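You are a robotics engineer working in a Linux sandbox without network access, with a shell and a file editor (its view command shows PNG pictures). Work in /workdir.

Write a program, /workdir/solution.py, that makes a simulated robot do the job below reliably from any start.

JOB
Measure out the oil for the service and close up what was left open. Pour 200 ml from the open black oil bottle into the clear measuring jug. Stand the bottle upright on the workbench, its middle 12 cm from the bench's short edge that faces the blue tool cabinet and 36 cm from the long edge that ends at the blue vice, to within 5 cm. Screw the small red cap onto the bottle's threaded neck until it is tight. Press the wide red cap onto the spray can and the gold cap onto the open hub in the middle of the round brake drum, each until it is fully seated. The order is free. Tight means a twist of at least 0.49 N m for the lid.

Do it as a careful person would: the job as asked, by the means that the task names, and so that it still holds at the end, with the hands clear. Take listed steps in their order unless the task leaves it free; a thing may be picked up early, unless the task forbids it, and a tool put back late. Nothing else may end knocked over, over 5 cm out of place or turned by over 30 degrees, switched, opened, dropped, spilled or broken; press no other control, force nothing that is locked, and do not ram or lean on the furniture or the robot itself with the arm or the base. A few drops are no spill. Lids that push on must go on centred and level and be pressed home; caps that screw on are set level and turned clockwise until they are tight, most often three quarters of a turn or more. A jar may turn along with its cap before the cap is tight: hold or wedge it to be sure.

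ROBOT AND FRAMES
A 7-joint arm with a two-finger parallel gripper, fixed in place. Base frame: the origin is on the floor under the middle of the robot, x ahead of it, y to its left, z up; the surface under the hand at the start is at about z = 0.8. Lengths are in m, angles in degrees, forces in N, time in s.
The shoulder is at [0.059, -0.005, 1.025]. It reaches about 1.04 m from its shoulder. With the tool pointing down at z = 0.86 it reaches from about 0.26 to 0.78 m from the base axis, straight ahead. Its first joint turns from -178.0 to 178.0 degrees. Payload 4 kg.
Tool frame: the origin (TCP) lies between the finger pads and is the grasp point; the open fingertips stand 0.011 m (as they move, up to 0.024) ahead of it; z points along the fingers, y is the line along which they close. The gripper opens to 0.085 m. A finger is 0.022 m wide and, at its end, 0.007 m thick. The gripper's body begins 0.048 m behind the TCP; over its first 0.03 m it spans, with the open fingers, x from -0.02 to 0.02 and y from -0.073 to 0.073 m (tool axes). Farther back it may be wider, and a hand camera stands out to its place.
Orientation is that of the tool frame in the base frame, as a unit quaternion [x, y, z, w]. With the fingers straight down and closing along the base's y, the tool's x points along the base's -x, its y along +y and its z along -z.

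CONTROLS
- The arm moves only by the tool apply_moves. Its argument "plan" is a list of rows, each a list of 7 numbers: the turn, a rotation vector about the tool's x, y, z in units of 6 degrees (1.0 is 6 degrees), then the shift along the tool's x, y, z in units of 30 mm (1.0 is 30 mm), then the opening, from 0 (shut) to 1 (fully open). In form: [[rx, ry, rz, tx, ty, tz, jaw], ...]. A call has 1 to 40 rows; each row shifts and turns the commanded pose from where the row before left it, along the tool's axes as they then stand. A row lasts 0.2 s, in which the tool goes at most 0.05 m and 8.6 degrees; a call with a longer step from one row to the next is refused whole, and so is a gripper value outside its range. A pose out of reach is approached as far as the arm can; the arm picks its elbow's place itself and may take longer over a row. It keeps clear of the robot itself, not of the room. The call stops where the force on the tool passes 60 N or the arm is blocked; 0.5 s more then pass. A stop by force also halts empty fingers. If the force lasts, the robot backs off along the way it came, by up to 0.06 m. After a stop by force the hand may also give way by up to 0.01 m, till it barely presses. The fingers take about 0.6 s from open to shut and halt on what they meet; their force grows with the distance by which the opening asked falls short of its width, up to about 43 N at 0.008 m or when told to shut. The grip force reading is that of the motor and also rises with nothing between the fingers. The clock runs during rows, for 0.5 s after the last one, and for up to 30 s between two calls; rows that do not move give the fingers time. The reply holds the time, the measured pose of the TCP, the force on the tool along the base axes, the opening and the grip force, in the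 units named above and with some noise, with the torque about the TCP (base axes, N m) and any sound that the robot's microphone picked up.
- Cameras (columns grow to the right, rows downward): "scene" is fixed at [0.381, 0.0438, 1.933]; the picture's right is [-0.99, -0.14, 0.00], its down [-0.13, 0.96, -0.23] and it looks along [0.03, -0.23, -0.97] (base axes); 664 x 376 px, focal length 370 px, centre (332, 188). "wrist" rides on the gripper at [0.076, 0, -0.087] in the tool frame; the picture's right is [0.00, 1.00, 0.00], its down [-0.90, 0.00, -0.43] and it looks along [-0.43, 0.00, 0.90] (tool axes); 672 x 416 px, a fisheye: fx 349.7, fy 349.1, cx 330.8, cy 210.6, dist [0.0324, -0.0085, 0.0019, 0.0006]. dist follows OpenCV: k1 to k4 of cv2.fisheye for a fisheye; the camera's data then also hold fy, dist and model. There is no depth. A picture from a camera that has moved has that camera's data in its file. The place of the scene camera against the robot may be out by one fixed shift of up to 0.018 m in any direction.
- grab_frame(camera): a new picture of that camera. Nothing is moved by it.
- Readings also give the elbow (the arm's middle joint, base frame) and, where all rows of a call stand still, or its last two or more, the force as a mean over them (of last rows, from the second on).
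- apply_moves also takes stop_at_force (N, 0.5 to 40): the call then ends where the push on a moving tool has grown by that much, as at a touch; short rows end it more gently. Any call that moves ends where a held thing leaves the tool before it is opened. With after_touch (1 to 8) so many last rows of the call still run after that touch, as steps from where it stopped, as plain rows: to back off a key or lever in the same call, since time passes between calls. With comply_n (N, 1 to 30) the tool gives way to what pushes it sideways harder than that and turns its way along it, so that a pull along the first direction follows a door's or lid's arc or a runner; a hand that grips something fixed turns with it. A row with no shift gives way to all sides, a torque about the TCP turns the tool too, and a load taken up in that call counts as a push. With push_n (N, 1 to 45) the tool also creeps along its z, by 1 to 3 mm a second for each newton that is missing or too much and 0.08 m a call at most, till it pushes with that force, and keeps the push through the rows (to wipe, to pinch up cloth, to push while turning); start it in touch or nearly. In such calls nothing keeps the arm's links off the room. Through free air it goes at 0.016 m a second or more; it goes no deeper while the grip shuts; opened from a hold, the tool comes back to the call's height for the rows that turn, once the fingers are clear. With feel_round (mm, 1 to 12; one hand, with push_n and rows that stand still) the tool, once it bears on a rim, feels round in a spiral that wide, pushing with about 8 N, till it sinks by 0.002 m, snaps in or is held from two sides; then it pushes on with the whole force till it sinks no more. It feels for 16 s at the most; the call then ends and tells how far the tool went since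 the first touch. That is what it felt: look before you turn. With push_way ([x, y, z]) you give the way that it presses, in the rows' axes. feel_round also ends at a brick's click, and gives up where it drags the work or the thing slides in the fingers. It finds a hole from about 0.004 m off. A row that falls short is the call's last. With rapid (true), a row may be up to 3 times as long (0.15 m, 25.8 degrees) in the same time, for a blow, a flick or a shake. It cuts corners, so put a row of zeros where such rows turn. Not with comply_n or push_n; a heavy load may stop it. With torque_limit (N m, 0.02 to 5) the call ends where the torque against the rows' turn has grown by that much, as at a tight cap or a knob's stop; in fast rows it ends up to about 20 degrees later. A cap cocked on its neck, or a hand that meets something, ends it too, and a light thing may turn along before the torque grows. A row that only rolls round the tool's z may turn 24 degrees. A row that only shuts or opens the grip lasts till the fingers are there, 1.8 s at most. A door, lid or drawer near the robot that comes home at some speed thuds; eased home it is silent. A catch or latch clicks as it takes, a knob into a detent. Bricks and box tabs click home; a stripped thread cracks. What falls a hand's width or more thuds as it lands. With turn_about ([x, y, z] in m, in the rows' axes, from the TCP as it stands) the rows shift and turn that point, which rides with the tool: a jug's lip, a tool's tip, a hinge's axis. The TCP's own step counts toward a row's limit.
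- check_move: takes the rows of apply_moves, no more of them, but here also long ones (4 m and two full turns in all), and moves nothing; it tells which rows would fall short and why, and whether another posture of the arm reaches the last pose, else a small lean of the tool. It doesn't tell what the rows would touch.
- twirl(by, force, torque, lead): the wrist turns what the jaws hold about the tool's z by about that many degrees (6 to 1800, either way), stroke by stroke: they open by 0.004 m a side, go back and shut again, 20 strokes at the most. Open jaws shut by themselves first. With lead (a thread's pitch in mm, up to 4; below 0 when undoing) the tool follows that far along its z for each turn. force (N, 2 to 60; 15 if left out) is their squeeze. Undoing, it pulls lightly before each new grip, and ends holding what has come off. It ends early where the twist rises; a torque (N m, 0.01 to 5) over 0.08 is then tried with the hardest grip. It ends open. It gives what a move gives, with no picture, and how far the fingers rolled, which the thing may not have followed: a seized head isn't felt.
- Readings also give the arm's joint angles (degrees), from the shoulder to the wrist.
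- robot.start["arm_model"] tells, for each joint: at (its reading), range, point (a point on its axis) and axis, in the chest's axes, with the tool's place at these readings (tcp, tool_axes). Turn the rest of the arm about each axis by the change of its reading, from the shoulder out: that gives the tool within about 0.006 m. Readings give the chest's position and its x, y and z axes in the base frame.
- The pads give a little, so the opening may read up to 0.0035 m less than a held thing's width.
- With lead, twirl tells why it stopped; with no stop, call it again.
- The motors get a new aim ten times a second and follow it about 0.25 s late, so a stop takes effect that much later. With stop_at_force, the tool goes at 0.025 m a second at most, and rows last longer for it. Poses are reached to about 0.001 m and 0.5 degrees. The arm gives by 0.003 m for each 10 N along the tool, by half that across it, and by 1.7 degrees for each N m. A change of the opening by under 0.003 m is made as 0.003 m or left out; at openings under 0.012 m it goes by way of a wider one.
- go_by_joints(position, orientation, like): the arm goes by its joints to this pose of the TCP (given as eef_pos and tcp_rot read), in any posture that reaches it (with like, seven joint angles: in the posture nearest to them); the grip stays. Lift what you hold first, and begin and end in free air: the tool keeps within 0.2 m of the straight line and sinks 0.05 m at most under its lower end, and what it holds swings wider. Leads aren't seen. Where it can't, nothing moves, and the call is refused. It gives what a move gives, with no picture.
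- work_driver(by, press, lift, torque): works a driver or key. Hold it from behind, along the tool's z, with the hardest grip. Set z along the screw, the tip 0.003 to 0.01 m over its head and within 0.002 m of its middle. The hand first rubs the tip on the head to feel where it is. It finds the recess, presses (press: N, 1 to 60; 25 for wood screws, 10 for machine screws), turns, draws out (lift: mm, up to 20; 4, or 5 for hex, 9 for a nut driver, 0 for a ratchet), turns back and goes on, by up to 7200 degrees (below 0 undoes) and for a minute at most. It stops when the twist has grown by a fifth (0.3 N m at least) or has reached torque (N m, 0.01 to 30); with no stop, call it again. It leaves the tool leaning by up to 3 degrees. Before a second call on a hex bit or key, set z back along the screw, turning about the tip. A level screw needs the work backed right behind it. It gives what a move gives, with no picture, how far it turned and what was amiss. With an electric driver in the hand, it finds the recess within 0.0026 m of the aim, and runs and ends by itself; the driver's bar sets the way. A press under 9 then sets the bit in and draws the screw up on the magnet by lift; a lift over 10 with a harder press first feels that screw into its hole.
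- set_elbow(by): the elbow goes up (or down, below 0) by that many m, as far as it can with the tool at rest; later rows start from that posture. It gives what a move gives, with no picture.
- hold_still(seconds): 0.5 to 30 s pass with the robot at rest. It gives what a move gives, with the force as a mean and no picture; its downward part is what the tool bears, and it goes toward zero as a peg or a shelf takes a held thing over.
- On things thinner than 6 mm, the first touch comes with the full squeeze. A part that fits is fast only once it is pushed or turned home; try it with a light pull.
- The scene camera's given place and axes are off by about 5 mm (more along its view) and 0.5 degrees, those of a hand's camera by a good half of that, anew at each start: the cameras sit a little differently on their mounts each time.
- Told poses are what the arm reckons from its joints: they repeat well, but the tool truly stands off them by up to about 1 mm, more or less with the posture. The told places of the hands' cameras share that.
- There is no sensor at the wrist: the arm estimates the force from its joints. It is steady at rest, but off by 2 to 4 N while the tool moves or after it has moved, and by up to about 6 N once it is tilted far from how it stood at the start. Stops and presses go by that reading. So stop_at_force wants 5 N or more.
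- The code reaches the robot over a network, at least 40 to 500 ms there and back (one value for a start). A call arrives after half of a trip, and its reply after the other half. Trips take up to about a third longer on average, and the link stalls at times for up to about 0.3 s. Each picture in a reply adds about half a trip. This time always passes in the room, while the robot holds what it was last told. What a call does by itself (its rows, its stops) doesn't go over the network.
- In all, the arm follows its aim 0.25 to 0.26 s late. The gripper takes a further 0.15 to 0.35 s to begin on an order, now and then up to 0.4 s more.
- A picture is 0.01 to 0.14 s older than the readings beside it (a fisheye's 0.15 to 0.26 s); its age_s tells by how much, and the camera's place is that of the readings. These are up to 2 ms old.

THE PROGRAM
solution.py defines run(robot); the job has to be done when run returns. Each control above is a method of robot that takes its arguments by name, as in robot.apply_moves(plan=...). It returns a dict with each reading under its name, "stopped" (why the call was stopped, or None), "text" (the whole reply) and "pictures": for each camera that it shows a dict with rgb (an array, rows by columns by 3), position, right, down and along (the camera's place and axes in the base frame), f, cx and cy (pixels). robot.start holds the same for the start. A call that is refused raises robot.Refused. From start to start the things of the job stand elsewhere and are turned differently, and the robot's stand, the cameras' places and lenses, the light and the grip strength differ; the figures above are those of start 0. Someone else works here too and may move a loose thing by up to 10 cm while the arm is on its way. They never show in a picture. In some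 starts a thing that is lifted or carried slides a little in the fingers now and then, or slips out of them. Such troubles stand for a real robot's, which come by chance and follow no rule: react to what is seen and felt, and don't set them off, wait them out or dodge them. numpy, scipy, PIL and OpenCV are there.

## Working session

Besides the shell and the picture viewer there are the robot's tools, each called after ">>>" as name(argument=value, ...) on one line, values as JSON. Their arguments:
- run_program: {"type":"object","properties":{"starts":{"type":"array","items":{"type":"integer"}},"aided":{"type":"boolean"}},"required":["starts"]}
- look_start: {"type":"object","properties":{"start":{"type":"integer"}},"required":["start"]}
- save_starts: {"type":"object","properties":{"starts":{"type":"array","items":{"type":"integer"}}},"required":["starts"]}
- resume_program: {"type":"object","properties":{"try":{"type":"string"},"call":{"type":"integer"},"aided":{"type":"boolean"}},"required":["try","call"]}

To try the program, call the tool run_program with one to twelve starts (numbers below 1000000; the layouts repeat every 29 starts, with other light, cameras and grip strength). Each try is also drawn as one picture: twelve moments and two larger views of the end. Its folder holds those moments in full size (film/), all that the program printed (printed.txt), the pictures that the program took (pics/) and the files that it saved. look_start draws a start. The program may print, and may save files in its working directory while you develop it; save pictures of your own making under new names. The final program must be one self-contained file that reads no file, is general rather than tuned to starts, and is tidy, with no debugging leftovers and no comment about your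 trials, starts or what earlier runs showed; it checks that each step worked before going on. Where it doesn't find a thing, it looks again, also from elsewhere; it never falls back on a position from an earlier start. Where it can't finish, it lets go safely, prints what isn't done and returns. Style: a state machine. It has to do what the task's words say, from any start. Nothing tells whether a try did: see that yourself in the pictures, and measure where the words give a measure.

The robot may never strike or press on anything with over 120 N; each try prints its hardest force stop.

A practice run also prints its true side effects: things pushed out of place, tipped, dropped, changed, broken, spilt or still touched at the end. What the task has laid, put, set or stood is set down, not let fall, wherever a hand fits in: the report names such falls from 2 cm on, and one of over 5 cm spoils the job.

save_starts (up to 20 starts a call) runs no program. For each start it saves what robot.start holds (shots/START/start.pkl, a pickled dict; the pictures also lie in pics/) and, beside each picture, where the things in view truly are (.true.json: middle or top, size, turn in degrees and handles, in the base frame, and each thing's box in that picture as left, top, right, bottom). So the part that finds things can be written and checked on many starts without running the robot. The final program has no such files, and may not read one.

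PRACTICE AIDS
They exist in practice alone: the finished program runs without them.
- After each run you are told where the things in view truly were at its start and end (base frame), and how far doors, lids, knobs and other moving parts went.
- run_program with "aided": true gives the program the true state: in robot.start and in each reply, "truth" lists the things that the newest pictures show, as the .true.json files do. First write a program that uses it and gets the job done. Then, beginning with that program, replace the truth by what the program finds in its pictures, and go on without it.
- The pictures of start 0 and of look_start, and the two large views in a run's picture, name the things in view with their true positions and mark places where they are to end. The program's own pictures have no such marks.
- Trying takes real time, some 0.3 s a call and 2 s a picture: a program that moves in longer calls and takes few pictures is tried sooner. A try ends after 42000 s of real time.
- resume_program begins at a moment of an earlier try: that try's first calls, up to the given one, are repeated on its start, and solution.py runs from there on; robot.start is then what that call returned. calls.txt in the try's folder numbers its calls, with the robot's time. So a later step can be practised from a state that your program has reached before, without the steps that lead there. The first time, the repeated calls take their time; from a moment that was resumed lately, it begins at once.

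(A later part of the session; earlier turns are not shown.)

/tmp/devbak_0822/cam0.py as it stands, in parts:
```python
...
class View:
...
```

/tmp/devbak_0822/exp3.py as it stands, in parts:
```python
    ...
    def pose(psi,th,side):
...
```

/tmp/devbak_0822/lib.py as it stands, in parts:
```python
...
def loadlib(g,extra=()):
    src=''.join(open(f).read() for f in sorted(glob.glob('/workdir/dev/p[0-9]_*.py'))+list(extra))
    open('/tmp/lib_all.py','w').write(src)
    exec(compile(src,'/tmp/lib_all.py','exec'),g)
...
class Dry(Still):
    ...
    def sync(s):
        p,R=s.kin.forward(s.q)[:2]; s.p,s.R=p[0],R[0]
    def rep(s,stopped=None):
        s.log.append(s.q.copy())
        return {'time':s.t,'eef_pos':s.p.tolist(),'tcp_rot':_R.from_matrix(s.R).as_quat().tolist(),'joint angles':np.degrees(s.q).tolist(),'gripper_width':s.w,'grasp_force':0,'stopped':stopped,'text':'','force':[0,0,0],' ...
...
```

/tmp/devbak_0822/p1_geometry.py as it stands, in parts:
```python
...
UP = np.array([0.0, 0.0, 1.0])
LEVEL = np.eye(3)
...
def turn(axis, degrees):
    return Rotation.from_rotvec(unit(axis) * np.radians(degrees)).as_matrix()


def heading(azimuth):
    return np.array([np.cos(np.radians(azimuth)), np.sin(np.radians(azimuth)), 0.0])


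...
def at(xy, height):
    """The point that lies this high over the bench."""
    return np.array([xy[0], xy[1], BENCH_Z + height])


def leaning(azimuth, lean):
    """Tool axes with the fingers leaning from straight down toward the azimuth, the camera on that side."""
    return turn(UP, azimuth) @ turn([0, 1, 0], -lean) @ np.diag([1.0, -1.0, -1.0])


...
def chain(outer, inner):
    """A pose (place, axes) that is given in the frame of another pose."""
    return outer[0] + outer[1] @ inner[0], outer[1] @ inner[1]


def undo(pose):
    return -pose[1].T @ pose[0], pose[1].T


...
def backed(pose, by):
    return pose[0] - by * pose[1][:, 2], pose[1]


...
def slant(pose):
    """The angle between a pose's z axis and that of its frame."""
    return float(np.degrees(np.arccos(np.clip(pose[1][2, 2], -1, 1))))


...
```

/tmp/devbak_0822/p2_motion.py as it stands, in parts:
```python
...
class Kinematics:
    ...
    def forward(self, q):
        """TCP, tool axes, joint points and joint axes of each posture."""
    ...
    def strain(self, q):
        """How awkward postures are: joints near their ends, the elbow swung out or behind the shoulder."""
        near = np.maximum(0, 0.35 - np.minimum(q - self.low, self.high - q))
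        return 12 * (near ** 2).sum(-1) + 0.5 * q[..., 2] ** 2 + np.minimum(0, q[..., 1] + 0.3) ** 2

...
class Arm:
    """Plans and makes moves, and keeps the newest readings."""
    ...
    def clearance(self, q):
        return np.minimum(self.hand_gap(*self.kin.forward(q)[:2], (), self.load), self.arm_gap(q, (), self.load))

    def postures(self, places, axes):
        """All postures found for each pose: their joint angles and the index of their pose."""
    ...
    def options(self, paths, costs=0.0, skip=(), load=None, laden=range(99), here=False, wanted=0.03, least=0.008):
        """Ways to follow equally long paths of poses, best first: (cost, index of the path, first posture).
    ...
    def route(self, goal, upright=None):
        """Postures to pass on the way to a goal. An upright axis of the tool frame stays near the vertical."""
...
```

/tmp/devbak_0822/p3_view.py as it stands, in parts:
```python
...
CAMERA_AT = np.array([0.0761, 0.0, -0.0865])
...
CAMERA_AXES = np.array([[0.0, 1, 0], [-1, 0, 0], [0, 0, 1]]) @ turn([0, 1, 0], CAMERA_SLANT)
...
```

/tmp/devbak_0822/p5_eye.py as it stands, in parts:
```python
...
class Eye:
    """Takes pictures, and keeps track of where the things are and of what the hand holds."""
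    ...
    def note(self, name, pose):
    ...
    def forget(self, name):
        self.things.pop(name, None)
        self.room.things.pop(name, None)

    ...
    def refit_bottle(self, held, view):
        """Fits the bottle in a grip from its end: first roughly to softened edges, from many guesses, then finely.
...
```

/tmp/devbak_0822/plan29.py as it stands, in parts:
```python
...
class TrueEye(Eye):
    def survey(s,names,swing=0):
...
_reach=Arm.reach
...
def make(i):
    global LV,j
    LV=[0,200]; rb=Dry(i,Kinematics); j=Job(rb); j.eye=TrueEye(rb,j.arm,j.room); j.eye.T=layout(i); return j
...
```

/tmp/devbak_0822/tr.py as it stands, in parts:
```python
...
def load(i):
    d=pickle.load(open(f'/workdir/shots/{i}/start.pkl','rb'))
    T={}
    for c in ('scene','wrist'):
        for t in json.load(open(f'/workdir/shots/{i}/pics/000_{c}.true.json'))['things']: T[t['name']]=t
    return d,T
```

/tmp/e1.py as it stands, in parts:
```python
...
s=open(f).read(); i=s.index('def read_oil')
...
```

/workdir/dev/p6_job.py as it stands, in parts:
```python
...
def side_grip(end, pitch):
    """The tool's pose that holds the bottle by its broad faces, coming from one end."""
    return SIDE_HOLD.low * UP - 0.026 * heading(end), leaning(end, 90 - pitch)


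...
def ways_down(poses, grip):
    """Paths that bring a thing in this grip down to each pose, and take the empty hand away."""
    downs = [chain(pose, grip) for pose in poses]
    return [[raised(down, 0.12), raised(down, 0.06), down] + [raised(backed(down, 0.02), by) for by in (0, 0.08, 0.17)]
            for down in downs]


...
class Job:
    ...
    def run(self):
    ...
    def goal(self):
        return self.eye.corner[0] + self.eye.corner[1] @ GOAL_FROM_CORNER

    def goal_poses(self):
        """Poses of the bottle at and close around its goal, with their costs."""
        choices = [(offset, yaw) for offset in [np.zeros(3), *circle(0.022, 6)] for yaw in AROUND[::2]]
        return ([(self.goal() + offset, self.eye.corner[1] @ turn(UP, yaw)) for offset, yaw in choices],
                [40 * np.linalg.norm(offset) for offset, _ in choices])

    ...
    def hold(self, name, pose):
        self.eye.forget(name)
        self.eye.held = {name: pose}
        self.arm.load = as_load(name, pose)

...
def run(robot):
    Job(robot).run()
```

View /workdir/dev/v.png

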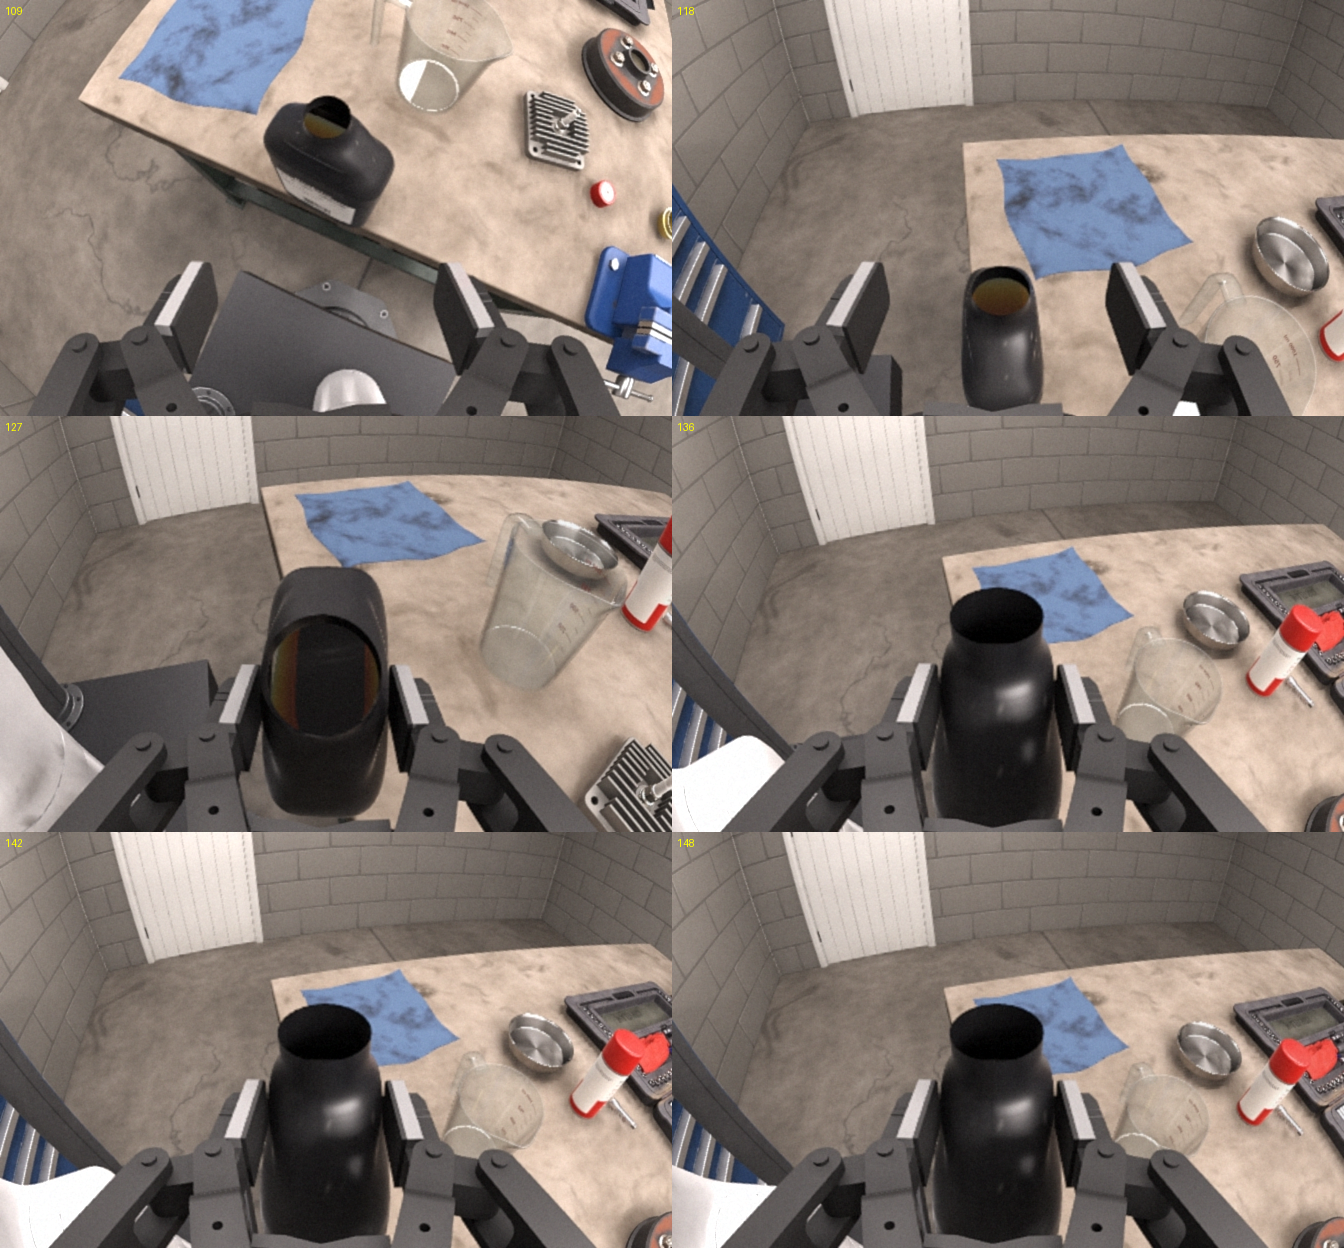

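```bash
cd /workdir/dev; cat x_log.py x_res2.py x_c.py; cat ../runs/065_start917/pics/127_wrist.json; sed -n 1,80p p3_view.py
```

```text
# ---- dev logging (not part of the final program)
import os, pickle, sys, time
_LOG=open('log.txt','w'); _N=[0]; _TRUTH=[None]; _JOB=[None]; _T0=time.time()
def log(*a):
    t=_JOB[0].arm.reply['time'] if _JOB[0] else 0
    print('%6.1f'%t,*a,file=_LOG,flush=True)
def _key(t):
    n=t['name']
    if n=='lid': return 'small cap' if max(t['size'])<0.055 else 'wide cap'
    return {'grease cap':'gold cap','motor oil bottle':'bottle','measuring jug':'jug','penetrating oil can':'can','brake drum':'drum','mower cylinder head':'head'}.get(n)
_SEEN={}; TORQUE=True
def _true(name):
    t=(_TRUTH[0] or {}).get(name)
    if t is None: return None
    c=np.array(t['centre'])
    return c-0.015*heading(t['yaw']) if name=='jug' else c
def _mid(name,pose): return pose[0]+pose[1][:,2]*{'bottle':.1115,'small cap':.011,'wide cap':.023,'gold cap':.015,'can':.081}.get(name,0)
class _Robot:
    def __init__(s,r): s.r=r; s.start=r.start; s.Refused=r.Refused; s.n=0
    def __getattr__(s,k):
        f=getattr(s.r,k)
        def g(**kw):
            s.n+=1
            try: r=f(**kw)
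            except s.r.Refused as e: log('   REFUSED',k,str(e)[:150]); raise
            extra=[l for l in r['text'].split('\n') if l.split(':')[0].strip() not in ('time','eef_pos','tcp_rot','force','torque','gripper_width','grasp_force','joint angles','elbow','chest position','chest axes','mean force','',"joints allow a turn about the tool's z of",'stops so far') and k!='grab_frame']
            opt={a:b for a,b in kw.items() if a in('push_n','feel_round','stop_at_force')}
            roll=k=='apply_moves' and sys._getframe(4).f_code.co_name=='twist'
            if r.get('stopped') or any('heard' in l for l in extra) or ('push_n' in opt and not roll):
                log('   #%d'%s.n,k,opt,r['eef_pos'],'F',r['force'],'w',r['gripper_width'],'|'.join(extra)[:200])
            if r.get('truth'):
                _TRUTH[0]={_key(t):t for t in r['truth'] if _key(t)}
                for n,t in _TRUTH[0].items():
                    held=_JOB[0] and (n in _JOB[0].eye.held or (n=='small cap' and n in _JOB[0].seated))
                    if n in _SEEN and not held and not _SEEN[n][2] and np.linalg.norm(np.array(t['centre'])-_SEEN[n][0])>0.004: log('   MOVED',n,_SEEN[n][0],'(t=%.1f)'%_SEEN[n][1],'->',t['centre'],'yaw',t['yaw'],'tilt',t['tilt'])
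                    _SEEN[n]=(t['centre'],_JOB[0].arm.reply['time'],held)
            if TORQUE and roll:
                T=_TRUTH[0] or {}; rel='rel %.1f yaw %.1f tilt %s'%(wrapped(T['small cap']['yaw']-T['bottle']['yaw'],180),T['bottle']['yaw'],T['bottle']['tilt']) if 'small cap' in T and 'bottle' in T else ''
                log('      roll',round(kw['plan'][0][2]*6,1),'az %.1f'%facing(Rotation.from_quat(r['tcp_rot']).as_matrix()),'T',r['torque'],'F',r['force'],r['eef_pos'],rel)
            s.last=r
            return r
        return g
def _snap(self,_f=Eye.snap):
    v=_f(self); r=self.robot.last; _N[0]+=1; who=sys._getframe(1).f_code.co_name
    pickle.dump({'pic':r['pictures']['wrist'],'p':self.arm.p,'R':self.arm.rot,'w':self.arm.width,'truth':_TRUTH[0] if r.get('truth') else None,'mount':self.mount,'tint':self.tint,'things':dict(self.things),'held':dict(self.held),'who':who,'corner':self.corner},open('v%02d.pkl'%_N[0],'wb'))
    return v
Eye.snap=_snap
_Q=[]
def best_fit(*a,_f=best_fit,**k):
    r=_f(*a,**k); _Q.append(r[1]); return r
def _spot(self,name,*views,_f=Eye.spot):
    _Q.clear(); r=_f(self,name,*views); t=_true(name); P=self.things[name]
    log('  v%02d spot'%_N[0],name,'moved',None if r is None else round(r*1e3,1),'q',np.round(_Q[:5],2),'tilt',tilt_of(P),*(('err',(1e3*(_mid(name,P)-t)[:2]).round(1),'true tilt',_TRUTH[0][name]['tilt']) if t is not None else (P[0].round(4),)))
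    return r
Eye.spot=_spot
def _survey(self,names,*a,_f=Eye.survey):
    r=_f(self,names,*a); log('  v%02d survey'%_N[0],{n:self.things[n][0][:2].round(3).tolist() if n in self.things else None for n in names},'missed',r); return r
Eye.survey=_survey
def _refit(self,name,view,_f=Eye.refit_load):
    b=self.held[name]; a=_f(self,name,view); t=(_TRUTH[0] or {}).get(name); W=chain(self.arm.pose,a)
    log('  v%02d refit'%_N[0],name,'same' if a is b else (1e3*(_mid(name,a)-_mid(name,b))).round(1),round(angle_between(a[1],b[1]),1),'w',self.arm.width,*(('err',(1e3*(np.array(t['centre'])-_mid(name,W))).round(1),'tilt',t['tilt'],'model %.1f'%np.degrees(np.arccos(min(1,W[1][2,2])))) if t else ()))
    return a
Eye.refit_load=_refit
def _follow(self,poses,*a,_f=Arm.follow,**k):
    r=_f(self,poses,*a,**k)
    if not r and not self.reply['stopped']: log('   SHORT',(1e3*(self.p-poses[-1][0])).round(1),round(angle_between(self.rot,poses[-1][1]),1),self.reply['joint angles'],self.reply['text'][-200:].replace('\n','|'))
    return r
Arm.follow=_follow
def read_oil(*a,_f=read_oil):
    r=_f(*a); log('  v%02d OIL'%_N[0],r); return r
def _weigh(self,n,_f=Gauge.weigh):
    _f(self,n); j=_JOB[0]; t=np.degrees(np.arccos(np.clip(j.arm.rot[2]@j.eye.held['bottle'][1][:,2],-1,1))); w=self.weights(); T=(_TRUTH[0] or {}).get('bottle',{})
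    log('      weigh tilt %.2f F %.3f'%(t,n),'n',len(self.rest),'poured %.1f ahead %.1f left %.0f sd %.0f'%(self.poured(t,0),self.poured(t,1.4),w@self.left,np.sqrt(w@self.left**2-(w@self.left)**2)),'true tilt',T.get('tilt'),'real %.0f'%(time.time()-_T0))
Gauge.weigh=_weigh
def _remains(self,_f=Gauge.remains):
    r=_f(self); w=self.weights(); log('  METERED %.1f sd %.1f left %.0f brisk %.1f scale %.2f'%(w@self.out,np.sqrt(max(0,w@self.out**2-(w@self.out)**2)),r,w@self.briskness,w@self.scale)); return r
Gauge.remains=_remains
def _wrap(name,show=False):
    f=getattr(Job,name)
    def g(self,*a,**k):
        if not show: log('#%d'%self.robot.n,name,self.duty,'(real %.0f)'%(time.time()-_T0))
        try: r=f(self,*a,**k)
        except Trouble as e:
            if not show: log('TROUBLE',e)
            raise
        if show: log('    ',name,[x for x in a if isinstance(x,(int,float,str))],'->',r if r is not None else '','w',self.arm.width,self.arm.reply['grasp_force'],'z',self.arm.p[2],'lean %.0f'%np.degrees(np.arccos(-np.clip(self.arm.rot[2,2],-1,1))))
        return r
    g.__name__=name; setattr(Job,name,g)
for _n in 'survey choose take_cap fetch_cap set_cap press_cap check_cap take_bottle find_jug check_oil aim pour stand_bottle run_down wedge check_bottle recover finish shift put_down'.split():
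    if hasattr(Job,_n): _wrap(_n)
for _n in 'tighten take set_down'.split(): _wrap(_n,True)
SKIP=()
def run(robot):
    job=_JOB[0]=Job(_Robot(robot))
    if 'pour' in SKIP:
        def pour(self): self.tip(0); self.oil,self.oil_unread=200.,True; return self.stand_bottle
        Job.pour=pour
    for d in SKIP:
        if d in job.todo: job.todo.remove(d)
    try: job.run()
    finally: log('end: calls',job.robot.n,'real %.0f s'%(time.time()-_T0),'cpu %.0f'%time.process_time(),'todo',job.todo,'failures',dict(job.failures))

def run(robot):
    st=int(os.getcwd().split('start')[-1]); s0=pickle.load(open('/workdir/shots/%d/start.pkl'%st,'rb'))
    rb=_Robot(robot); now=robot.start; rb.start={**now,**{k:s0[k] for k in('arm_model','chest axes','chest position','pictures')}}
    job=_JOB[0]=Job(rb); arm,eye=job.arm,job.eye
    arm.wait()
    exec(CODE,dict(globals(),job=job,arm=arm,eye=eye))
    log('end: calls',job.robot.n,'todo',job.todo,'failures',dict(job.failures))
def dump(job,name):
    e=job.eye; pickle.dump({'things':e.things,'corner':e.corner,'layers':[(vars(g),d,h) for g,d,h in job.room.layers],'bare':(vars(e.bare[0]),e.bare[1]),'q':job.arm.q,'truth':_TRUTH[0]},open(name+'.pkl','wb'))
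CODE='''
job.seated.add('gold cap'); job.todo=['wide cap']; eye.handled|={'wide cap','gold cap'}
job.survey(); eye.survey(['drum']); eye.look_at('wide cap'); dump(job,'state')
'''
{"position": [0.2429, -0.0832, 1.0743], "right": [0.9658, -0.2592, 0.0079], "down": [-0.18, -0.6922, -0.6988], "along": [0.1865, 0.6735, -0.7153], "f": 349.7, "cx": 330.8, "cy": 210.6, "fy": 349.1, "dist": [0.0324, -0.0085, 0.0019, 0.0006], "model": "fisheye", "age_s": 0.2}# ------------------------------------------------------------------------------------------------------ vision

CAMERA_AT = np.array([0.0761, 0.0, -0.0865])
CAMERA_SLANT = 25.5
CAMERA_AXES = np.array([[0.0, 1, 0], [-1, 0, 0], [0, 0, 1]]) @ turn([0, 1, 0], CAMERA_SLANT)


def camera_pose(place, azimuth, lean):
    """The tool's pose that puts the hand's camera at a place, looking down and by lean toward the azimuth."""
    rot = leaning(azimuth, lean + CAMERA_SLANT)
    return place - rot @ CAMERA_AT, rot


def fingertip(width):
    """How far the fingertips stand ahead of the TCP at this opening."""
    return 0.0247 - 0.057 * (1 - np.sqrt(1 - ((width / 2 - 0.0053) / 0.057) ** 2))


def sample(image, uv):
    """The picture's values at these pixels (an array of any shape by 2)."""
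    flat = np.nan_to_num(uv).astype(np.float32).reshape(-1, uv.shape[-2], 2)
    values = cv2.remap(image, flat, None, cv2.INTER_LINEAR, borderMode=cv2.BORDER_CONSTANT)
    return values.reshape(uv.shape[:-1] + image.shape[2:])


def ramp(value, low, high):
    return np.clip((value - low) / (high - low), 0, 1)


class Grid:
    """A square map of the bench's plane: rows follow y, columns follow x."""

    def __init__(self, centre, half, cell):
        count = int(round(half / cell))
        self.cell, self.size = cell, 2 * count + 1
        self.corner = np.asarray(centre[:2], float) - count * cell

    def points(self, height):
        y, x = np.mgrid[:self.size, :self.size] * self.cell
        return np.stack([x + self.corner[0], y + self.corner[1], np.full(x.shape, BENCH_Z + height)], -1)

    def read(self, values, xy):
        index = (xy - self.corner) / self.cell
        return ndimage.map_coordinates(values, [index[..., 1], index[..., 0]], order=1, mode="nearest")

    def peak(self, values):
        row, column = np.unravel_index(np.argmax(values), values.shape)
        return self.corner + self.cell * np.array([column, row]), float(values[row, column])


class Lens:
    """The hand camera's fisheye model, in the camera's axes."""

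    def __init__(self, picture):
        self.focal = np.array([picture["f"], picture["fy"]])
        self.centre = np.array([picture["cx"], picture["cy"]])
        self.bend = np.array([*picture["dist"][::-1], 1.0])
        self.shape = picture["rgb"].shape[:2]

    def pixel(self, points):
        off = np.hypot(points[..., 0], points[..., 1]) + 1e-12
        angle = np.arctan2(off, points[..., 2])
        return points[..., :2] * (angle * np.polyval(self.bend, angle ** 2) / off)[..., None] * self.focal + self.centre

    def ray(self, pixels):
        flat = (np.asarray(pixels, float) - self.centre) / self.focal
        angle = bent = np.linalg.norm(flat, axis=-1, keepdims=True) + 1e-12
        for _ in range(6):
            angle = bent / np.polyval(self.bend, angle ** 2)
        return np.concatenate([flat * np.sin(angle) / bent, np.cos(angle)], -1)


def hand_mask(shape, width):
    """Where a picture is free of the fingers at this opening."""
    mask = np.ones(shape, np.uint8)
    shut = 1 - width / 0.085
    left = np.array([[-9, 425], [-9, 375], [40, 325], [120, 322], [180, 250], [222, 250], [226, 312], [198, 392],
                     [255, 392], [340, 398], [340, 425]], float)
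    left[2:8] += shut * np.array([[95, -20], [115, -25], [122, -15], [116, -15], [116, -15], [140, 0]])
    cv2.fillPoly(mask, [np.int32(left), np.int32(np.column_stack([664 - left[:, 0], left[:, 1]]))], 0)
```

```bash
cd /workdir/dev; cat plan29.py | head -80; grep -n "BOTTLE_IN_HAND\|def settled\|def resting\|def tilt_of\|def best_fit\|def fit(" -A6 p4_find.py p3_view.py | head -120
```

```text
# dry planning over all layouts with truth instead of vision
from lib import *
loadlib(globals(),['x_truth.py'])
class TrueEye(Eye):
    def survey(s,names,swing=0):
        if s.corner is not None: return []
        T=s.T; Rb=turn(UP,T['yaw']); s.corner=at(T['corner'],0),Rb; s.note('vice',(at(T['B'](.2545,.43),0),Rb))
        T['jug']=T['jugbox']-0.015*heading(T['jug_yaw'])[:2]
        for n in names:
            k=n.split()[0]; s.note(n,(at(T[k],0),turn(UP,T.get(k+'_yaw',0))))
        g=Grid(0.6*heading(azimuth_of(s.middle)),0.6,0.003); xy=g.points(0)[...,:2]; b=(xy-T['B'](0,0))@Rb[:2,:2]
        d=np.minimum(np.linalg.norm(xy-T['head'],axis=-1)-0.068,np.hypot(np.maximum(0,b[...,0]+0.36),np.maximum(0,0.1-b[...,1])))
        s.room.layers=[(g,d,CLUTTER_HEIGHT)]; s.bare=g,np.ones_like(d)
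        s.arm.reach([[camera_pose(at(0.53*heading(azimuth_of(s.middle)-24),0.52),azimuth_of(s.middle)-24,-3)]])
        return []
    def snap(s): return None
    def past_load(s,v): return v
    def refit_load(s,n,v): return s.held[n]
    def spot(s,*a): return 0.0
    def follow_others(s,*a): return False
Eye.oil_in_jug=lambda s,_f=Eye.oil_in_jug:(_f(s),200)[1]
read_oil=lambda *a:200
def best_fit(sh,v,g,sp): return (g[0][0],j.eye.things['bottle'][1]@turn(UP,37)),1
Job.check_hold=lambda *a:None
Job.fit_to_pour=lambda s:True
Arm.grips=lambda s:bool(j.eye.held)
Job.tighten=lambda s,*a:(s.arm.roll([2]*22),True)[1]
def _press(s,*a,**k): s.sounds='snap'
Arm.press=_press
_touch=Arm.touch
def touch(s,p,f,*a): _touch(s,p,f,*a); return f==7
Arm.touch=touch
Gauge.poured=lambda s,t,a: 200 if t>92 or t==0 else 0
Gauge.tilt_for=lambda s,e: STEEPEST
_reach=Arm.reach
def reach(s,paths,costs=0.0,upright=None,**k):
    nm=sys._getframe(1).f_code.co_name
    if nm in('face','survey'): return _reach(s,paths,costs,upright,**k)
    o=s.options(paths,**k); t=time.time(); i=_reach(s,paths,costs,upright,**k); c=min(x[0] for x in o if x[1]==i)
    if nm=='take' and sys._getframe(2).f_code.co_name=='shift': nm='SHIFT'
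    if nm=='take' and sys._getframe(2).f_code.co_name=='fetch_cap': nm='FETCH'
    R=paths[i][-1][1]; print('%s %d/%.1f/%.0f'%(nm[:5],len(o),c,np.degrees(np.arccos(-np.clip(R[2,2],-1,1)))),end='|'); return i
Arm.reach=reach
def make(i):
    global LV,j
    LV=[0,200]; rb=Dry(i,Kinematics); j=Job(rb); j.eye=TrueEye(rb,j.arm,j.room); j.eye.T=layout(i); return j
if __name__=='__main__':
  for i in map(int,sys.argv[1:]):
    make(i); t=time.time(); print(i,end=' ')
    j.run(); print(' %.0fs'%(time.time()-t),flush=True)
p4_find.py:106:BOTTLE_IN_HAND = Shape(
p4_find.py-107-    0.55, 0.223,
p4_find.py-108-    [np.concatenate([oblong(0.1175, 0.057, 0.0186, 0.008), oblong(0.1187, 0.0537, 0.0197, 0.147),
p4_find.py-109-                     oblong(0.0994, 0.053, 0.0265, 0.156), oblong(0.0631, 0.046, 0.0223, 0.166)]),
p4_find.py-110-     np.concatenate([oblong(0.0631, 0.046, 0.0223, 0.166), oblong(0.0714, 0.0432, 0.0216, 0.177),
p4_find.py-111-                     oblong(0.0531, 0.0437, 0.0218, 0.186), ring(0.0165, 0.1976)]),
p4_find.py-112-     lathed((0.0165, 0.1976), (0.0164, 0.21))], [ring(0.0164, 0.21)])
--
p4_find.py:118:def resting(name, middle, tilt, yaw):
p4_find.py-119-    """The pose of a thing that stands (tilt 0), lies with its top toward the yaw (90) or stands on its top (180)."""
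p4_find.py-120-    half, rot = SHAPES[name].height / 2, turn(UP, yaw) @ turn([0, 1, 0], tilt)
p4_find.py-121-    return at(middle, SHAPES[name].radius if tilt % 180 else half) - half * rot[:, 2], rot
p4_find.py-122-
p4_find.py-123-
p4_find.py-124-def middle_of(name, pose):
--
p4_find.py:128:def tilt_of(pose):
p4_find.py-129-    """The tilt of the resting pose that is nearest to this one."""
p4_find.py-130-    return 90 * round(slant(pose) / 90)
p4_find.py-131-
p4_find.py-132-
p4_find.py-133-def is_level(pose):
p4_find.py-134-    """Whether a thing stands about level, either way up."""
--
p4_find.py:138:def settled(name, pose):
p4_find.py-139-    """The resting pose on the bench that is nearest to this one."""
p4_find.py-140-    middle, tilt = resting(name, middle_of(name, pose), tilt_of(pose), 0), tilt_of(pose)
p4_find.py-141-    rot = turn(np.cross(UP, pose[1][:, 2]) + 1e-12, tilt - slant(pose)) @ pose[1]
p4_find.py-142-    return middle_of(name, middle) - SHAPES[name].height / 2 * rot[:, 2], rot
p4_find.py-143-
p4_find.py-144-
--
p4_find.py:194:def fit(shape, views, pose, spread, rounds=5, frame=LEVEL):
p4_find.py-195-    """Moves a pose (foot, axes) until the shape's edges lie on those of the views. Gives the pose and how well.
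p4_find.py-196-
p4_find.py-197-    spread tells how far the pose may be off along and about the axes of frame.
p4_find.py-198-    """
p4_find.py-199-    random = np.random.default_rng(0)
p4_find.py-200-    outlines = [shape.outline(view, pose) for view in views]
--
p4_find.py:239:def best_fit(shape, views, poses, spread, frame=LEVEL):
p4_find.py-240-    """The best fit from several first guesses."""
p4_find.py-241-    pose = max((fit(shape, views, pose, spread, 3, frame) for pose in poses), key=lambda result: result[1])[0]
p4_find.py-242-    return fit(shape, views, fit(shape, views, pose, spread / 2, 5, frame)[0], spread / 5, 5, frame)
p4_find.py-243-
p4_find.py-244-
p4_find.py-245-def locate(name, chart, allowed, tilts=(0,)):
```

```bash
cd /workdir/dev; cat lib.py | head -60; cat > t70.py <<'E'
from plan29 import *
import json
from PIL import Image
def pic(k):
    d=json.load(open(f'/workdir/runs/065_start917/pics/{k}_wrist.json')); d['rgb']=np.array(Image.open(f'/workdir/runs/065_start917/pics/{k}_wrist.png').convert('RGB')); return d
def tool(d):
    C=np.array([d['right'],d['down'],d['along']]); R=Rotation.from_matrix(C.T@CAMERA_AXES).as_matrix(); return np.array(d['position'])-R@CAMERA_AT,R
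j=make(18); j.survey()
import plan29; plan29.j=j
class A: pass
e=Eye.__new__(Eye); e.arm=A()
T=tool(pic('127')); print(T[0],slant(T))
for w in (0.045,0.053):
  held=undo(side_grip(0,20))
  for k in ('127','136','142','148'):
    d=pic(k); e.arm.pose=tool(d); e.arm.width=w; v=View(d,w); v.free=np.ones_like(v.free)
    e.dangles=False
    h=e.refit_bottle(held,v); W=chain(e.arm.pose,h)
    print(w,k,'same' if h is held else 'new',e.dangles,'tool in bottle',undo(h)[0].round(3),'slant %.0f'%slant(W),'foot',W[0].round(3)); held=h
E
OMP_NUM_THREADS=1 python3 t70.py
```

```text
import glob,pickle,json,sys,time
def loadlib(g,extra=()):
    src=''.join(open(f).read() for f in sorted(glob.glob('/workdir/dev/p[0-9]_*.py'))+list(extra))
    open('/tmp/lib_all.py','w').write(src)
    exec(compile(src,'/tmp/lib_all.py','exec'),g)
class Still:
    class Refused(Exception): pass
    def __init__(s,i): s.start=pickle.load(open(f'/workdir/shots/{i}/start.pkl','rb'))
import numpy as np
from scipy.spatial.transform import Rotation as _R
class Dry(Still):
    """kinematics-only stand-in"""
    def __init__(s,i,K):
        super().__init__(i); s.kin=K(s.start); s.q=np.radians(s.start['joint angles']); s.w=0.085; s.t=0; s.log=[]; s.sync()
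    def sync(s):
        p,R=s.kin.forward(s.q)[:2]; s.p,s.R=p[0],R[0]
    def rep(s,stopped=None):
        s.log.append(s.q.copy())
        return {'time':s.t,'eef_pos':s.p.tolist(),'tcp_rot':_R.from_matrix(s.R).as_quat().tolist(),'joint angles':np.degrees(s.q).tolist(),'gripper_width':s.w,'grasp_force':0,'stopped':stopped,'text':'','force':[0,0,0],'mean force':[0,0,0],'torque':[0,0,0],'pictures':{}}
    def go_by_joints(s,position,orientation,like): s.q=np.radians(like); s.sync(); s.t+=3; return s.rep()
    def hold_still(s,seconds): s.t+=seconds; return s.rep()
    def grab_frame(s,camera): r=s.rep(); r['pictures']=s.start['pictures']; return r
    def _go(s,plan):
        q,p,R=s.q,s.p,s.R
        for r in plan:
            p=p+R@np.array(r[3:6])*0.03; R=R@_R.from_rotvec(np.array(r[:3])*6,degrees=True).as_matrix()
            q2,ok=s.kin.inverse(p,R,q,10)
            if not ok[0]: return q,False
            q=q2[0]
        return q,True
    def check_move(s,plan): return {'text':'every row is in reach' if s._go(plan)[1] else 'would fall short'}
    def apply_moves(s,plan,**k):
        s.q,ok=s._go(plan); s.sync(); s.w=plan[-1][6]*0.085; s.t+=0.2*len(plan)+0.5; return s.rep()
[ 0.25791464 -0.03032206  0.97304812] 110.16536172405678Traceback (most recent call last):
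  File "/workdir/dev/t70.py", line 18, in <module>
    h=e.refit_bottle(held,v); W=chain(e.arm.pose,h)
  File "/tmp/lib_all.py", line 1114, in refit_bottle
    rough = best_fit(shape, [soft], guesses, reach * spread, tool[1])[0]
            ~~~~~~~~^^^^^^^^^^^^^^^^^^^^^^^^^^^^^^^^^^^^^^^^^^^^^^^^^
TypeError: best_fit() takes 4 positional arguments but 5 were given
```

```bash
cd /workdir/dev; cat > t70.py <<'E'
from lib import *
loadlib(globals())
import json
from PIL import Image
def pic(k):
    d=json.load(open(f'/workdir/runs/065_start917/pics/{k}_wrist.json')); d['rgb']=np.array(Image.open(f'/workdir/runs/065_start917/pics/{k}_wrist.png').convert('RGB')); return d
def tool(d):
    C=np.array([d['right'],d['down'],d['along']]); R=Rotation.from_matrix(C.T@CAMERA_AXES).as_matrix(); return np.array(d['position'])-R@CAMERA_AT,R
class A: pass
e=Eye.__new__(Eye); e.arm=A()
_bf=best_fit
def best_fit(*a):
    r=_bf(*a); Q.append(round(r[1],2)); return r
if __name__=='__main__':
 for w in (0.045,0.053):
  held=undo(side_grip(0,20))
  for k in ('127','136','142','148'):
    d=pic(k); e.arm.pose=tool(d); e.arm.width=w; v=View(d,w); v.free=np.ones_like(v.free)
    e.dangles=False; Q=[]
    h=e.refit_bottle(held,v); W=chain(e.arm.pose,h)
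    print(w,k,'same' if h is held else 'new',e.dangles,'tool in bottle',undo(h)[0].round(3),'slant %.0f'%slant(W),'foot',W[0].round(3),Q[1::2],'tcp',e.arm.pose[0].round(3)); held=h
E
OMP_NUM_THREADS=1 python3 t70.py; sed -n 100,116p p4_find.py; python3 -c "
from PIL import Image
a=Image.open('/workdir/runs/065_start917/film/04_232s.png'); print(a.size)
b=Image.open('/workdir/runs/065_start917/film/05_403s.png')
W=Image.new('RGB',(a.width*2,a.height)); W.paste(a,(0,0)); W.paste(b,(a.width,0)); W.save('v.png')"
```

```text
0.045 127 new True tool in bottle [ 0.026 -0.     0.185] slant 0 foot [ 0.251 -0.056  0.788] [0.18, 0.23, 0.44] tcp [ 0.258 -0.03   0.973]
0.045 136 new True tool in bottle [0.026 0.    0.185] slant 0 foot [ 0.252 -0.056  0.968] [0.25, 0.31, 0.32] tcp [ 0.258 -0.031  1.153]
0.045 142 new True tool in bottle [0.026 0.    0.185] slant 0 foot [ 0.251 -0.056  0.987] [0.28, 0.33, 0.33] tcp [ 0.258 -0.031  1.172]
0.045 148 new True tool in bottle [0.026 0.    0.185] slant 0 foot [ 0.251 -0.056  1.007] [0.29, 0.29, 0.37] tcp [ 0.258 -0.03   1.192]
0.053 127 same False tool in bottle [-0.026  0.     0.125] slant 0 foot [ 0.266 -0.006  0.848] [0.18, 0.23, 0.44] tcp [ 0.258 -0.03   0.973]
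0.053 136 new False tool in bottle [-0.033 -0.003  0.19 ] slant 7 foot [ 0.259 -0.02   0.96 ] [0.21, 0.25, 0.83] tcp [ 0.258 -0.031  1.153]
0.053 142 new False tool in bottle [-0.033 -0.003  0.19 ] slant 6 foot [ 0.259 -0.019  0.979] [0.82, 0.82, 0.82] tcp [ 0.258 -0.031  1.172]
0.053 148 new False tool in bottle [-0.033 -0.003  0.19 ] slant 6 foot [ 0.26  -0.018  0.999] [0.83, 0.82, 0.82] tcp [ 0.258 -0.03   1.192]
        [("blue", 0.04, 0, 0.05, 1), ("blue", 0.0, 0.1, 0.14, -1), ("blue", 0.127, 0, 0.05, 0.3)], "blue"),
    "corner": Shape(
        0.3, 0, [], [np.outer(np.abs(np.linspace(-0.6, 0.6, 61)), way) for way in ((-1, 0, 0), (0, -1, 0))]),
}

# The bottle as it shows from close by, when it is held from one end.
BOTTLE_IN_HAND = Shape(
    0.55, 0.223,
    [np.concatenate([oblong(0.1175, 0.057, 0.0186, 0.008), oblong(0.1187, 0.0537, 0.0197, 0.147),
                     oblong(0.0994, 0.053, 0.0265, 0.156), oblong(0.0631, 0.046, 0.0223, 0.166)]),
     np.concatenate([oblong(0.0631, 0.046, 0.0223, 0.166), oblong(0.0714, 0.0432, 0.0216, 0.177),
                     oblong(0.0531, 0.0437, 0.0218, 0.186), ring(0.0165, 0.1976)]),
     lathed((0.0165, 0.1976), (0.0164, 0.21))], [ring(0.0164, 0.21)])
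# The rim of each cap's top, which shows from close by.
TOP_RIMS = {"gold cap": ring(0.022, 0.0272), "wide cap": ring(0.03, 0.0445), "small cap": ring(0.019, 0.0205)}
CAP_ON_BOTTLE = 0.205 * UP, LEVEL

(640, 400)
```

View /workdir/dev/v.png

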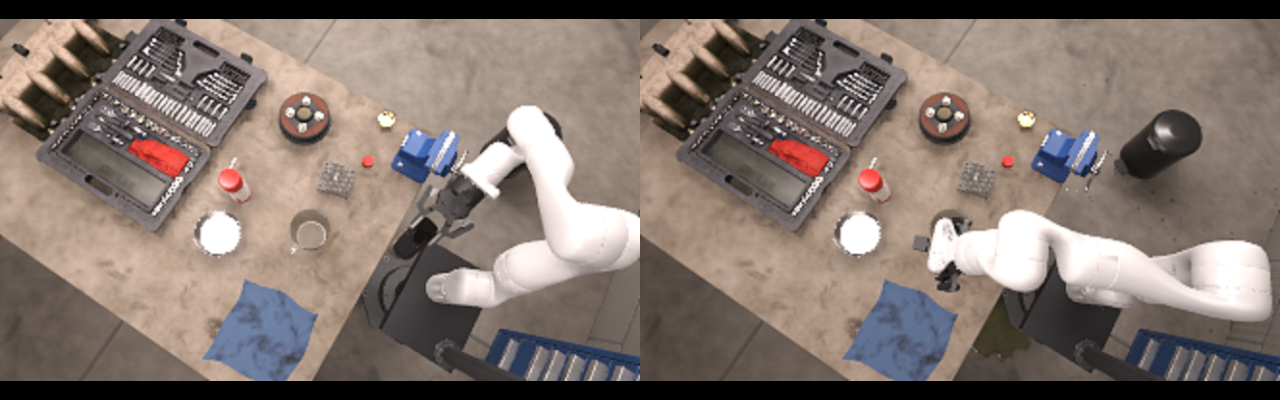

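```bash
cd /workdir/dev; cat > t71.py <<'E'
from plan29 import *
import plan29
j=make(18); j.survey(); arm,eye=j.arm,j.eye
eye.note('jug',(at([0.515,0.092],0)-0.015*heading(83),turn(UP,83))); eye.note('can',(at([0.79,0.079],0),LEVEL)); eye.forget('wide cap')
print('corner',eye.corner[0],j.goal())
R=leaning(75,70)
for z in (0.973,1.153):
  p=np.array([0.258,-0.03,z])
  Q,_=arm.postures(p[None],R[None])
  for q in Q:
    pts=arm.kin.forward(q)[2][0]
    print(z,np.degrees(q).round(0),'elbow',pts[3].round(2),'strain %.2f'%arm.kin.strain(q))
    for nm,held in (('normal',undo(side_grip(0,20))),('dangle',chain(undo((p,R)),(backed((p,R),0.028)[0]-0.195*UP,turn(UP,75)))),('fit',undo((np.array([-0.033,0,0.19]),side_grip(0,20)[1])))):
        j.robot.q=q.copy(); j.robot.sync(); arm.reply=j.robot.rep(); j.hold('bottle',held)
        poses,costs=j.goal_poses()
        t=time.time(); o=arm.options(ways_down(poses,undo(held)),costs,skip=('bench',),laden=range(3))
        ok=[arm.route(x[2],held[1][:,2]) is not None for x in o[:4]]
        print('   ',nm,'clear %.3f'%arm.clearance(q[None])[0],'options',len(o),ok,'%.0fs'%(time.time()-t),[np.degrees(x[2]).round(0).tolist() for x in o[:1]],flush=True)
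E
OMP_NUM_THREADS=1 timeout 500 python3 t71.py
```

```text
corner [ 0.28 -0.46  0.8 ] [ 0.4 -0.1  0.8]
0.973 [-76.  34. -10. 127. -32.  83. 164.] elbow [ 0.11 -0.23  1.37] strain 0.34
    normal clear 0.039 options 113 [True, True, True, True] 0s [[-100.0, 30.0, -40.0, 121.0, -51.0, 71.0, 138.0]]
    dangle clear -0.021 options 234 [True, True, True, True] 2s [[-62.0, 14.0, 0.0, 121.0, -64.0, 87.0, 137.0]]
    fit clear -0.026 options 185 [True, True, True, True] 2s [[-71.0, 16.0, 0.0, 117.0, -57.0, 94.0, 139.0]]
0.973 [  75. -114.   52.  129.   34.   83.   38.] elbow [-0.03 -0.38  0.86] strain 3.59
    normal clear -0.003 options 113 [True, True, True, True] 4s [[69.0, 26.0, 41.0, 126.0, 55.0, 71.0, -140.0]]
    dangle clear -0.021 options 234 [True, True, True, True] 3s [[48.0, 30.0, 40.0, 102.0, 43.0, 90.0, -126.0]]
    fit clear -0.026 options 185 [True, True, True, True] 3s [[39.0, 14.0, -0.0, 119.0, 59.0, 93.0, -139.0]]
0.973 [-98.  42. -41. 127. -24.  73. 146.] elbow [ 0.01 -0.27  1.34] strain 0.27
    normal clear 0.039 options 113 [True, True, True, True] 0s [[-100.0, 30.0, -40.0, 121.0, -51.0, 71.0, 138.0]]
    dangle clear -0.021 options 234 [True, True, True, True] 2s [[-95.0, 19.0, -41.0, 120.0, -59.0, 76.0, 131.0]]
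    fit clear -0.026 options 185 [True, True, True, False] 3s [[-71.0, 16.0, 0.0, 117.0, -57.0, 94.0, 139.0]]
0.973 [-69.  33.   0. 128. 146. -86. -11.] elbow [ 0.14 -0.22  1.38] strain 0.02
    normal clear 0.039 options 113 [True, True, True, False] 3s [[-70.0, 23.0, 0.0, 122.0, 122.0, -87.0, -31.0]]
    dangle clear -0.021 options 234 [True, True, True, True] 2s [[-62.0, 14.0, 0.0, 121.0, 116.0, -87.0, -43.0]]
    fit clear -0.026 options 185 [True, True, False, True] 4s [[-71.0, 16.0, 0.0, 117.0, 122.0, -94.0, -41.0]]
0.973 [ -40.   38.   40.  129.  143. -100.    8.] elbow [ 0.26 -0.17  1.35] strain 0.32
    normal clear 0.030 options 113 [True, True, False, True] 2s [[-70.0, 23.0, 0.0, 122.0, 122.0, -87.0, -31.0]]
    dangle clear -0.021 options 234 [True, True, True, True] 2s [[-62.0, 14.0, 0.0, 121.0, 116.0, -87.0, -43.0]]
    fit clear -0.026 options 185 [True, True, False, True] 3s [[-71.0, 16.0, 0.0, 117.0, 122.0, -94.0, -41.0]]
0.973 [-97.  41. -40. 126. 155. -73. -33.] elbow [ 0.02 -0.27  1.34] strain 0.25
    normal clear 0.039 options 113 [True, True, True, True] 0s [[-70.0, 23.0, 0.0, 122.0, 122.0, -87.0, -31.0]]
    dangle clear -0.021 options 234 [True, True, True, True] 2s [[-62.0, 14.0, 0.0, 121.0, 116.0, -87.0, -43.0]]
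    fit clear -0.026 options 185 [True, True, True, True] 2s [[-71.0, 16.0, 0.0, 117.0, 122.0, -94.0, -41.0]]
0.973 [ -33.   42.   50.  129.  -37.  104. -166.] elbow [ 0.29 -0.16  1.33] strain 1.06
    normal clear 0.023 options 113 [False, False, False, False] 4s [[69.0, 26.0, 41.0, 126.0, 55.0, 71.0, -140.0]]
    dangle clear -0.021 options 234 [True, True, False, True] 3s [[48.0, 30.0, 40.0, 102.0, 43.0, 90.0, -126.0]]
    fit clear -0.026 options 185 [False, True, False, True] 3s [[39.0, 14.0, -0.0, 119.0, 59.0, 93.0, -139.0]]
0.973 [-115.   77.  -87.  126. -172.  -63.  -88.] elbow [-0.12 -0.36  1.13] strain 2.21
    normal clear 0.039 options 113 [False, False, False, False] 4s [[38.0, 22.0, -0.0, 125.0, -120.0, -85.0, 30.0]]
    dangle clear -0.021 options 234 [False, False, False, False] 5s [[-62.0, 14.0, 0.0, 121.0, 116.0, -87.0, -43.0]]
    fit clear -0.026 options 185 [False, False, False, False] 5s [[40.0, 14.0, -0.0, 119.0, -121.0, -93.0, 41.0]]
1.153 [-74.  11.  -6. 114. -38. 114. 146.] elbow [ 0.08 -0.08  1.44] strain 1.11
    normal clear 0.051 options 113 [True, True, True, True] 0s [[-100.0, 30.0, -40.0, 121.0, -51.0, 71.0, 138.0]]
    dangle clear 0.051 options 234 [True, True, True, True] 1s [[-62.0, 14.0, 0.0, 121.0, -64.0, 87.0, 137.0]]
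    fit clear 0.051 options 185 [True, True, True, True] 1s [[-71.0, 16.0, 0.0, 117.0, -57.0, 94.0, 139.0]]
1.153 [ 73. -84.  46. 116.   9.  76.  43.] elbow [-0.05 -0.4   1.07] strain 1.69
    normal clear 0.102 options 113 [True, True, True, True] 5s [[38.0, 22.0, -0.0, 125.0, -120.0, -85.0, 30.0]]
    dangle clear 0.100 options 234 [True, True, True, True] 4s [[48.0, 30.0, 40.0, 102.0, 43.0, 90.0, -126.0]]
    fit clear 0.101 options 185 [True, True, True, True] 3s [[39.0, 14.0, -0.0, 119.0, 59.0, 93.0, -139.0]]
1.153 [-107.   16.  -46.  113.  -37.  107.  137.] elbow [ 0.02 -0.1   1.43] strain 0.73
    normal clear 0.067 options 113 [True, True, True, True] 0s [[-100.0, 30.0, -40.0, 121.0, -51.0, 71.0, 138.0]]
    dangle clear 0.067 options 234 [True, True, True, True] 1s [[-62.0, 14.0, 0.0, 121.0, -64.0, 87.0, 137.0]]
    fit clear 0.067 options 185 [True, True, True, True] 1s [[-71.0, 16.0, 0.0, 117.0, -57.0, 94.0, 139.0]]
1.153 [ -74.   11.   -6.  114.  142. -114.  -34.] elbow [ 0.08 -0.08  1.44] strain 1.11
    normal clear 0.051 options 113 [True, True, True, True] 0s [[-70.0, 23.0, 0.0, 122.0, 122.0, -87.0, -31.0]]
    dangle clear 0.051 options 234 [True, True, True, True] 1s [[-62.0, 14.0, 0.0, 121.0, 116.0, -87.0, -43.0]]
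    fit clear 0.051 options 185 [True, True, True, True] 1s [[-71.0, 16.0, 0.0, 117.0, 122.0, -94.0, -41.0]]
1.153 [ 57. -61.  69. 116. 167. -78. -99.] elbow [-0.13 -0.31  1.23] strain 1.84
    normal clear 0.102 options 113 [True, False, True, True] 5s [[-70.0, 23.0, 0.0, 122.0, 122.0, -87.0, -31.0]]
    dangle clear 0.100 options 234 [True, True, True, True] 2s [[-62.0, 14.0, 0.0, 121.0, 116.0, -87.0, -43.0]]
    fit clear 0.102 options 185 [True, True, True, True] 3s [[-71.0, 16.0, 0.0, 117.0, 122.0, -94.0, -41.0]]
1.153 [-106.   16.  -46.  113.  143. -108.  -43.] elbow [ 0.02 -0.1   1.43] strain 0.73
    normal clear 0.067 options 113 [True, True, True, True] 0s [[-70.0, 23.0, 0.0, 122.0, 122.0, -87.0, -31.0]]
    dangle clear 0.067 options 234 [True, True, True, True] 1s [[-62.0, 14.0, 0.0, 121.0, 116.0, -87.0, -43.0]]
    fit clear 0.067 options 185 [True, True, True, True] 1s [[-71.0, 16.0, 0.0, 117.0, 122.0, -94.0, -41.0]]
1.153 [ 79. -89.  39. 115.  15.  78.  33.] elbow [-0.01 -0.41  1.04] strain 1.81
    normal clear 0.102 options 113 [True, True, True, True] 5s [[38.0, 22.0, -0.0, 125.0, -120.0, -85.0, 30.0]]
    dangle clear 0.098 options 234 [True, True, True, True] 3s [[48.0, 30.0, 40.0, 102.0, 43.0, 90.0, -126.0]]
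    fit clear 0.101 options 185 [True, True, True, True] 4s [[39.0, 14.0, -0.0, 119.0, 59.0, 93.0, -139.0]]
1.153 [-106.   16.  -46.  113.  143. -108.  -43.] elbow [ 0.02 -0.1   1.43] strain 0.74
    normal clear 0.067 options 113 [True, True, True, True] 0s [[-70.0, 23.0, 0.0, 122.0, 122.0, -87.0, -31.0]]
    dangle clear 0.067 options 234 [True, True, True, True] 1s [[-62.0, 14.0, 0.0, 121.0, 116.0, -87.0, -43.0]]
    fit clear 0.067 options 185 [True, True, True, True] 1s [[-71.0, 16.0, 0.0, 117.0, 122.0, -94.0, -41.0]]
```

```bash
cd /workdir/dev; cat > t72.py <<'E'
from plan29 import *
import plan29
_r=Arm.reach
def reach(s,*a,**k):
    nm=sys._getframe(1).f_code.co_name
    i=plan29._reach(s,*a,**k); 
    if nm not in('face','survey'): print(nm,np.degrees(s.q).round(0).tolist(),'tcp',s.p.round(2),'strain %.1f'%s.kin.strain(s.q),flush=True)
    return i
Arm.reach=reach
for i in map(int,sys.argv[1:]):
    j=make(i); j.todo=['oil']; j.seated={'gold cap','wide cap'}-{'gold cap','wide cap'}; print(i); j.run()
E
OMP_NUM_THREADS=1 timeout 280 python3 t72.py 18; OMP_NUM_THREADS=1 timeout 280 python3 plan29.py 18
```

```text
18
take [-42.0, 14.0, 0.0, 128.0, 132.0, -94.0, -29.0] tcp [0.3  0.1  1.08] strain 0.0
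find_jug [-68.0, 33.0, 0.0, 127.0, 146.0, -86.0, -12.0] tcp [ 0.26 -0.03  0.98] strain 0.0
aim [-30.0, 43.0, -0.0, 85.0, 112.0, -85.0, -51.0] tcp [0.62 0.01 1.03] strain 0.0
put_down [-70.0, 23.0, 0.0, 122.0, 122.0, -87.0, -31.0] tcp [ 0.38 -0.12  1.05] strain 0.0
oil_in_jug [67.0, 34.0, 0.0, 113.0, 50.0, 68.0, -147.0] tcp [0.39 0.21 0.91] strain 0.0
oil_in_jug [49.0, 63.0, 5.0, 46.0, 30.0, 108.0, -136.0] tcp [0.51 0.26 0.91] strain 0.5
oil_in_jug [72.0, 26.0, -0.0, 132.0, 63.0, 58.0, -155.0] tcp [0.36 0.17 0.91] strain 0.2
The jug holds 200 ml, as seen.
18 take 760/0.2/15|set_c 44/0.1/15|take 241/0.3/15|set_c 22/0.1/15|take 38/1.2/70|find_ 139/0.2/70|aim 300/0.2/94|put_d 113/0.3/70|oil_i 64/0.5/50|oil_i 64/0.7/50|oil_i 64/0.5/50|The jug holds 200 ml, as seen.
take 79/0.5/0|set_c 12/0.5/0|wedge 46/0.5/0| 25s
```

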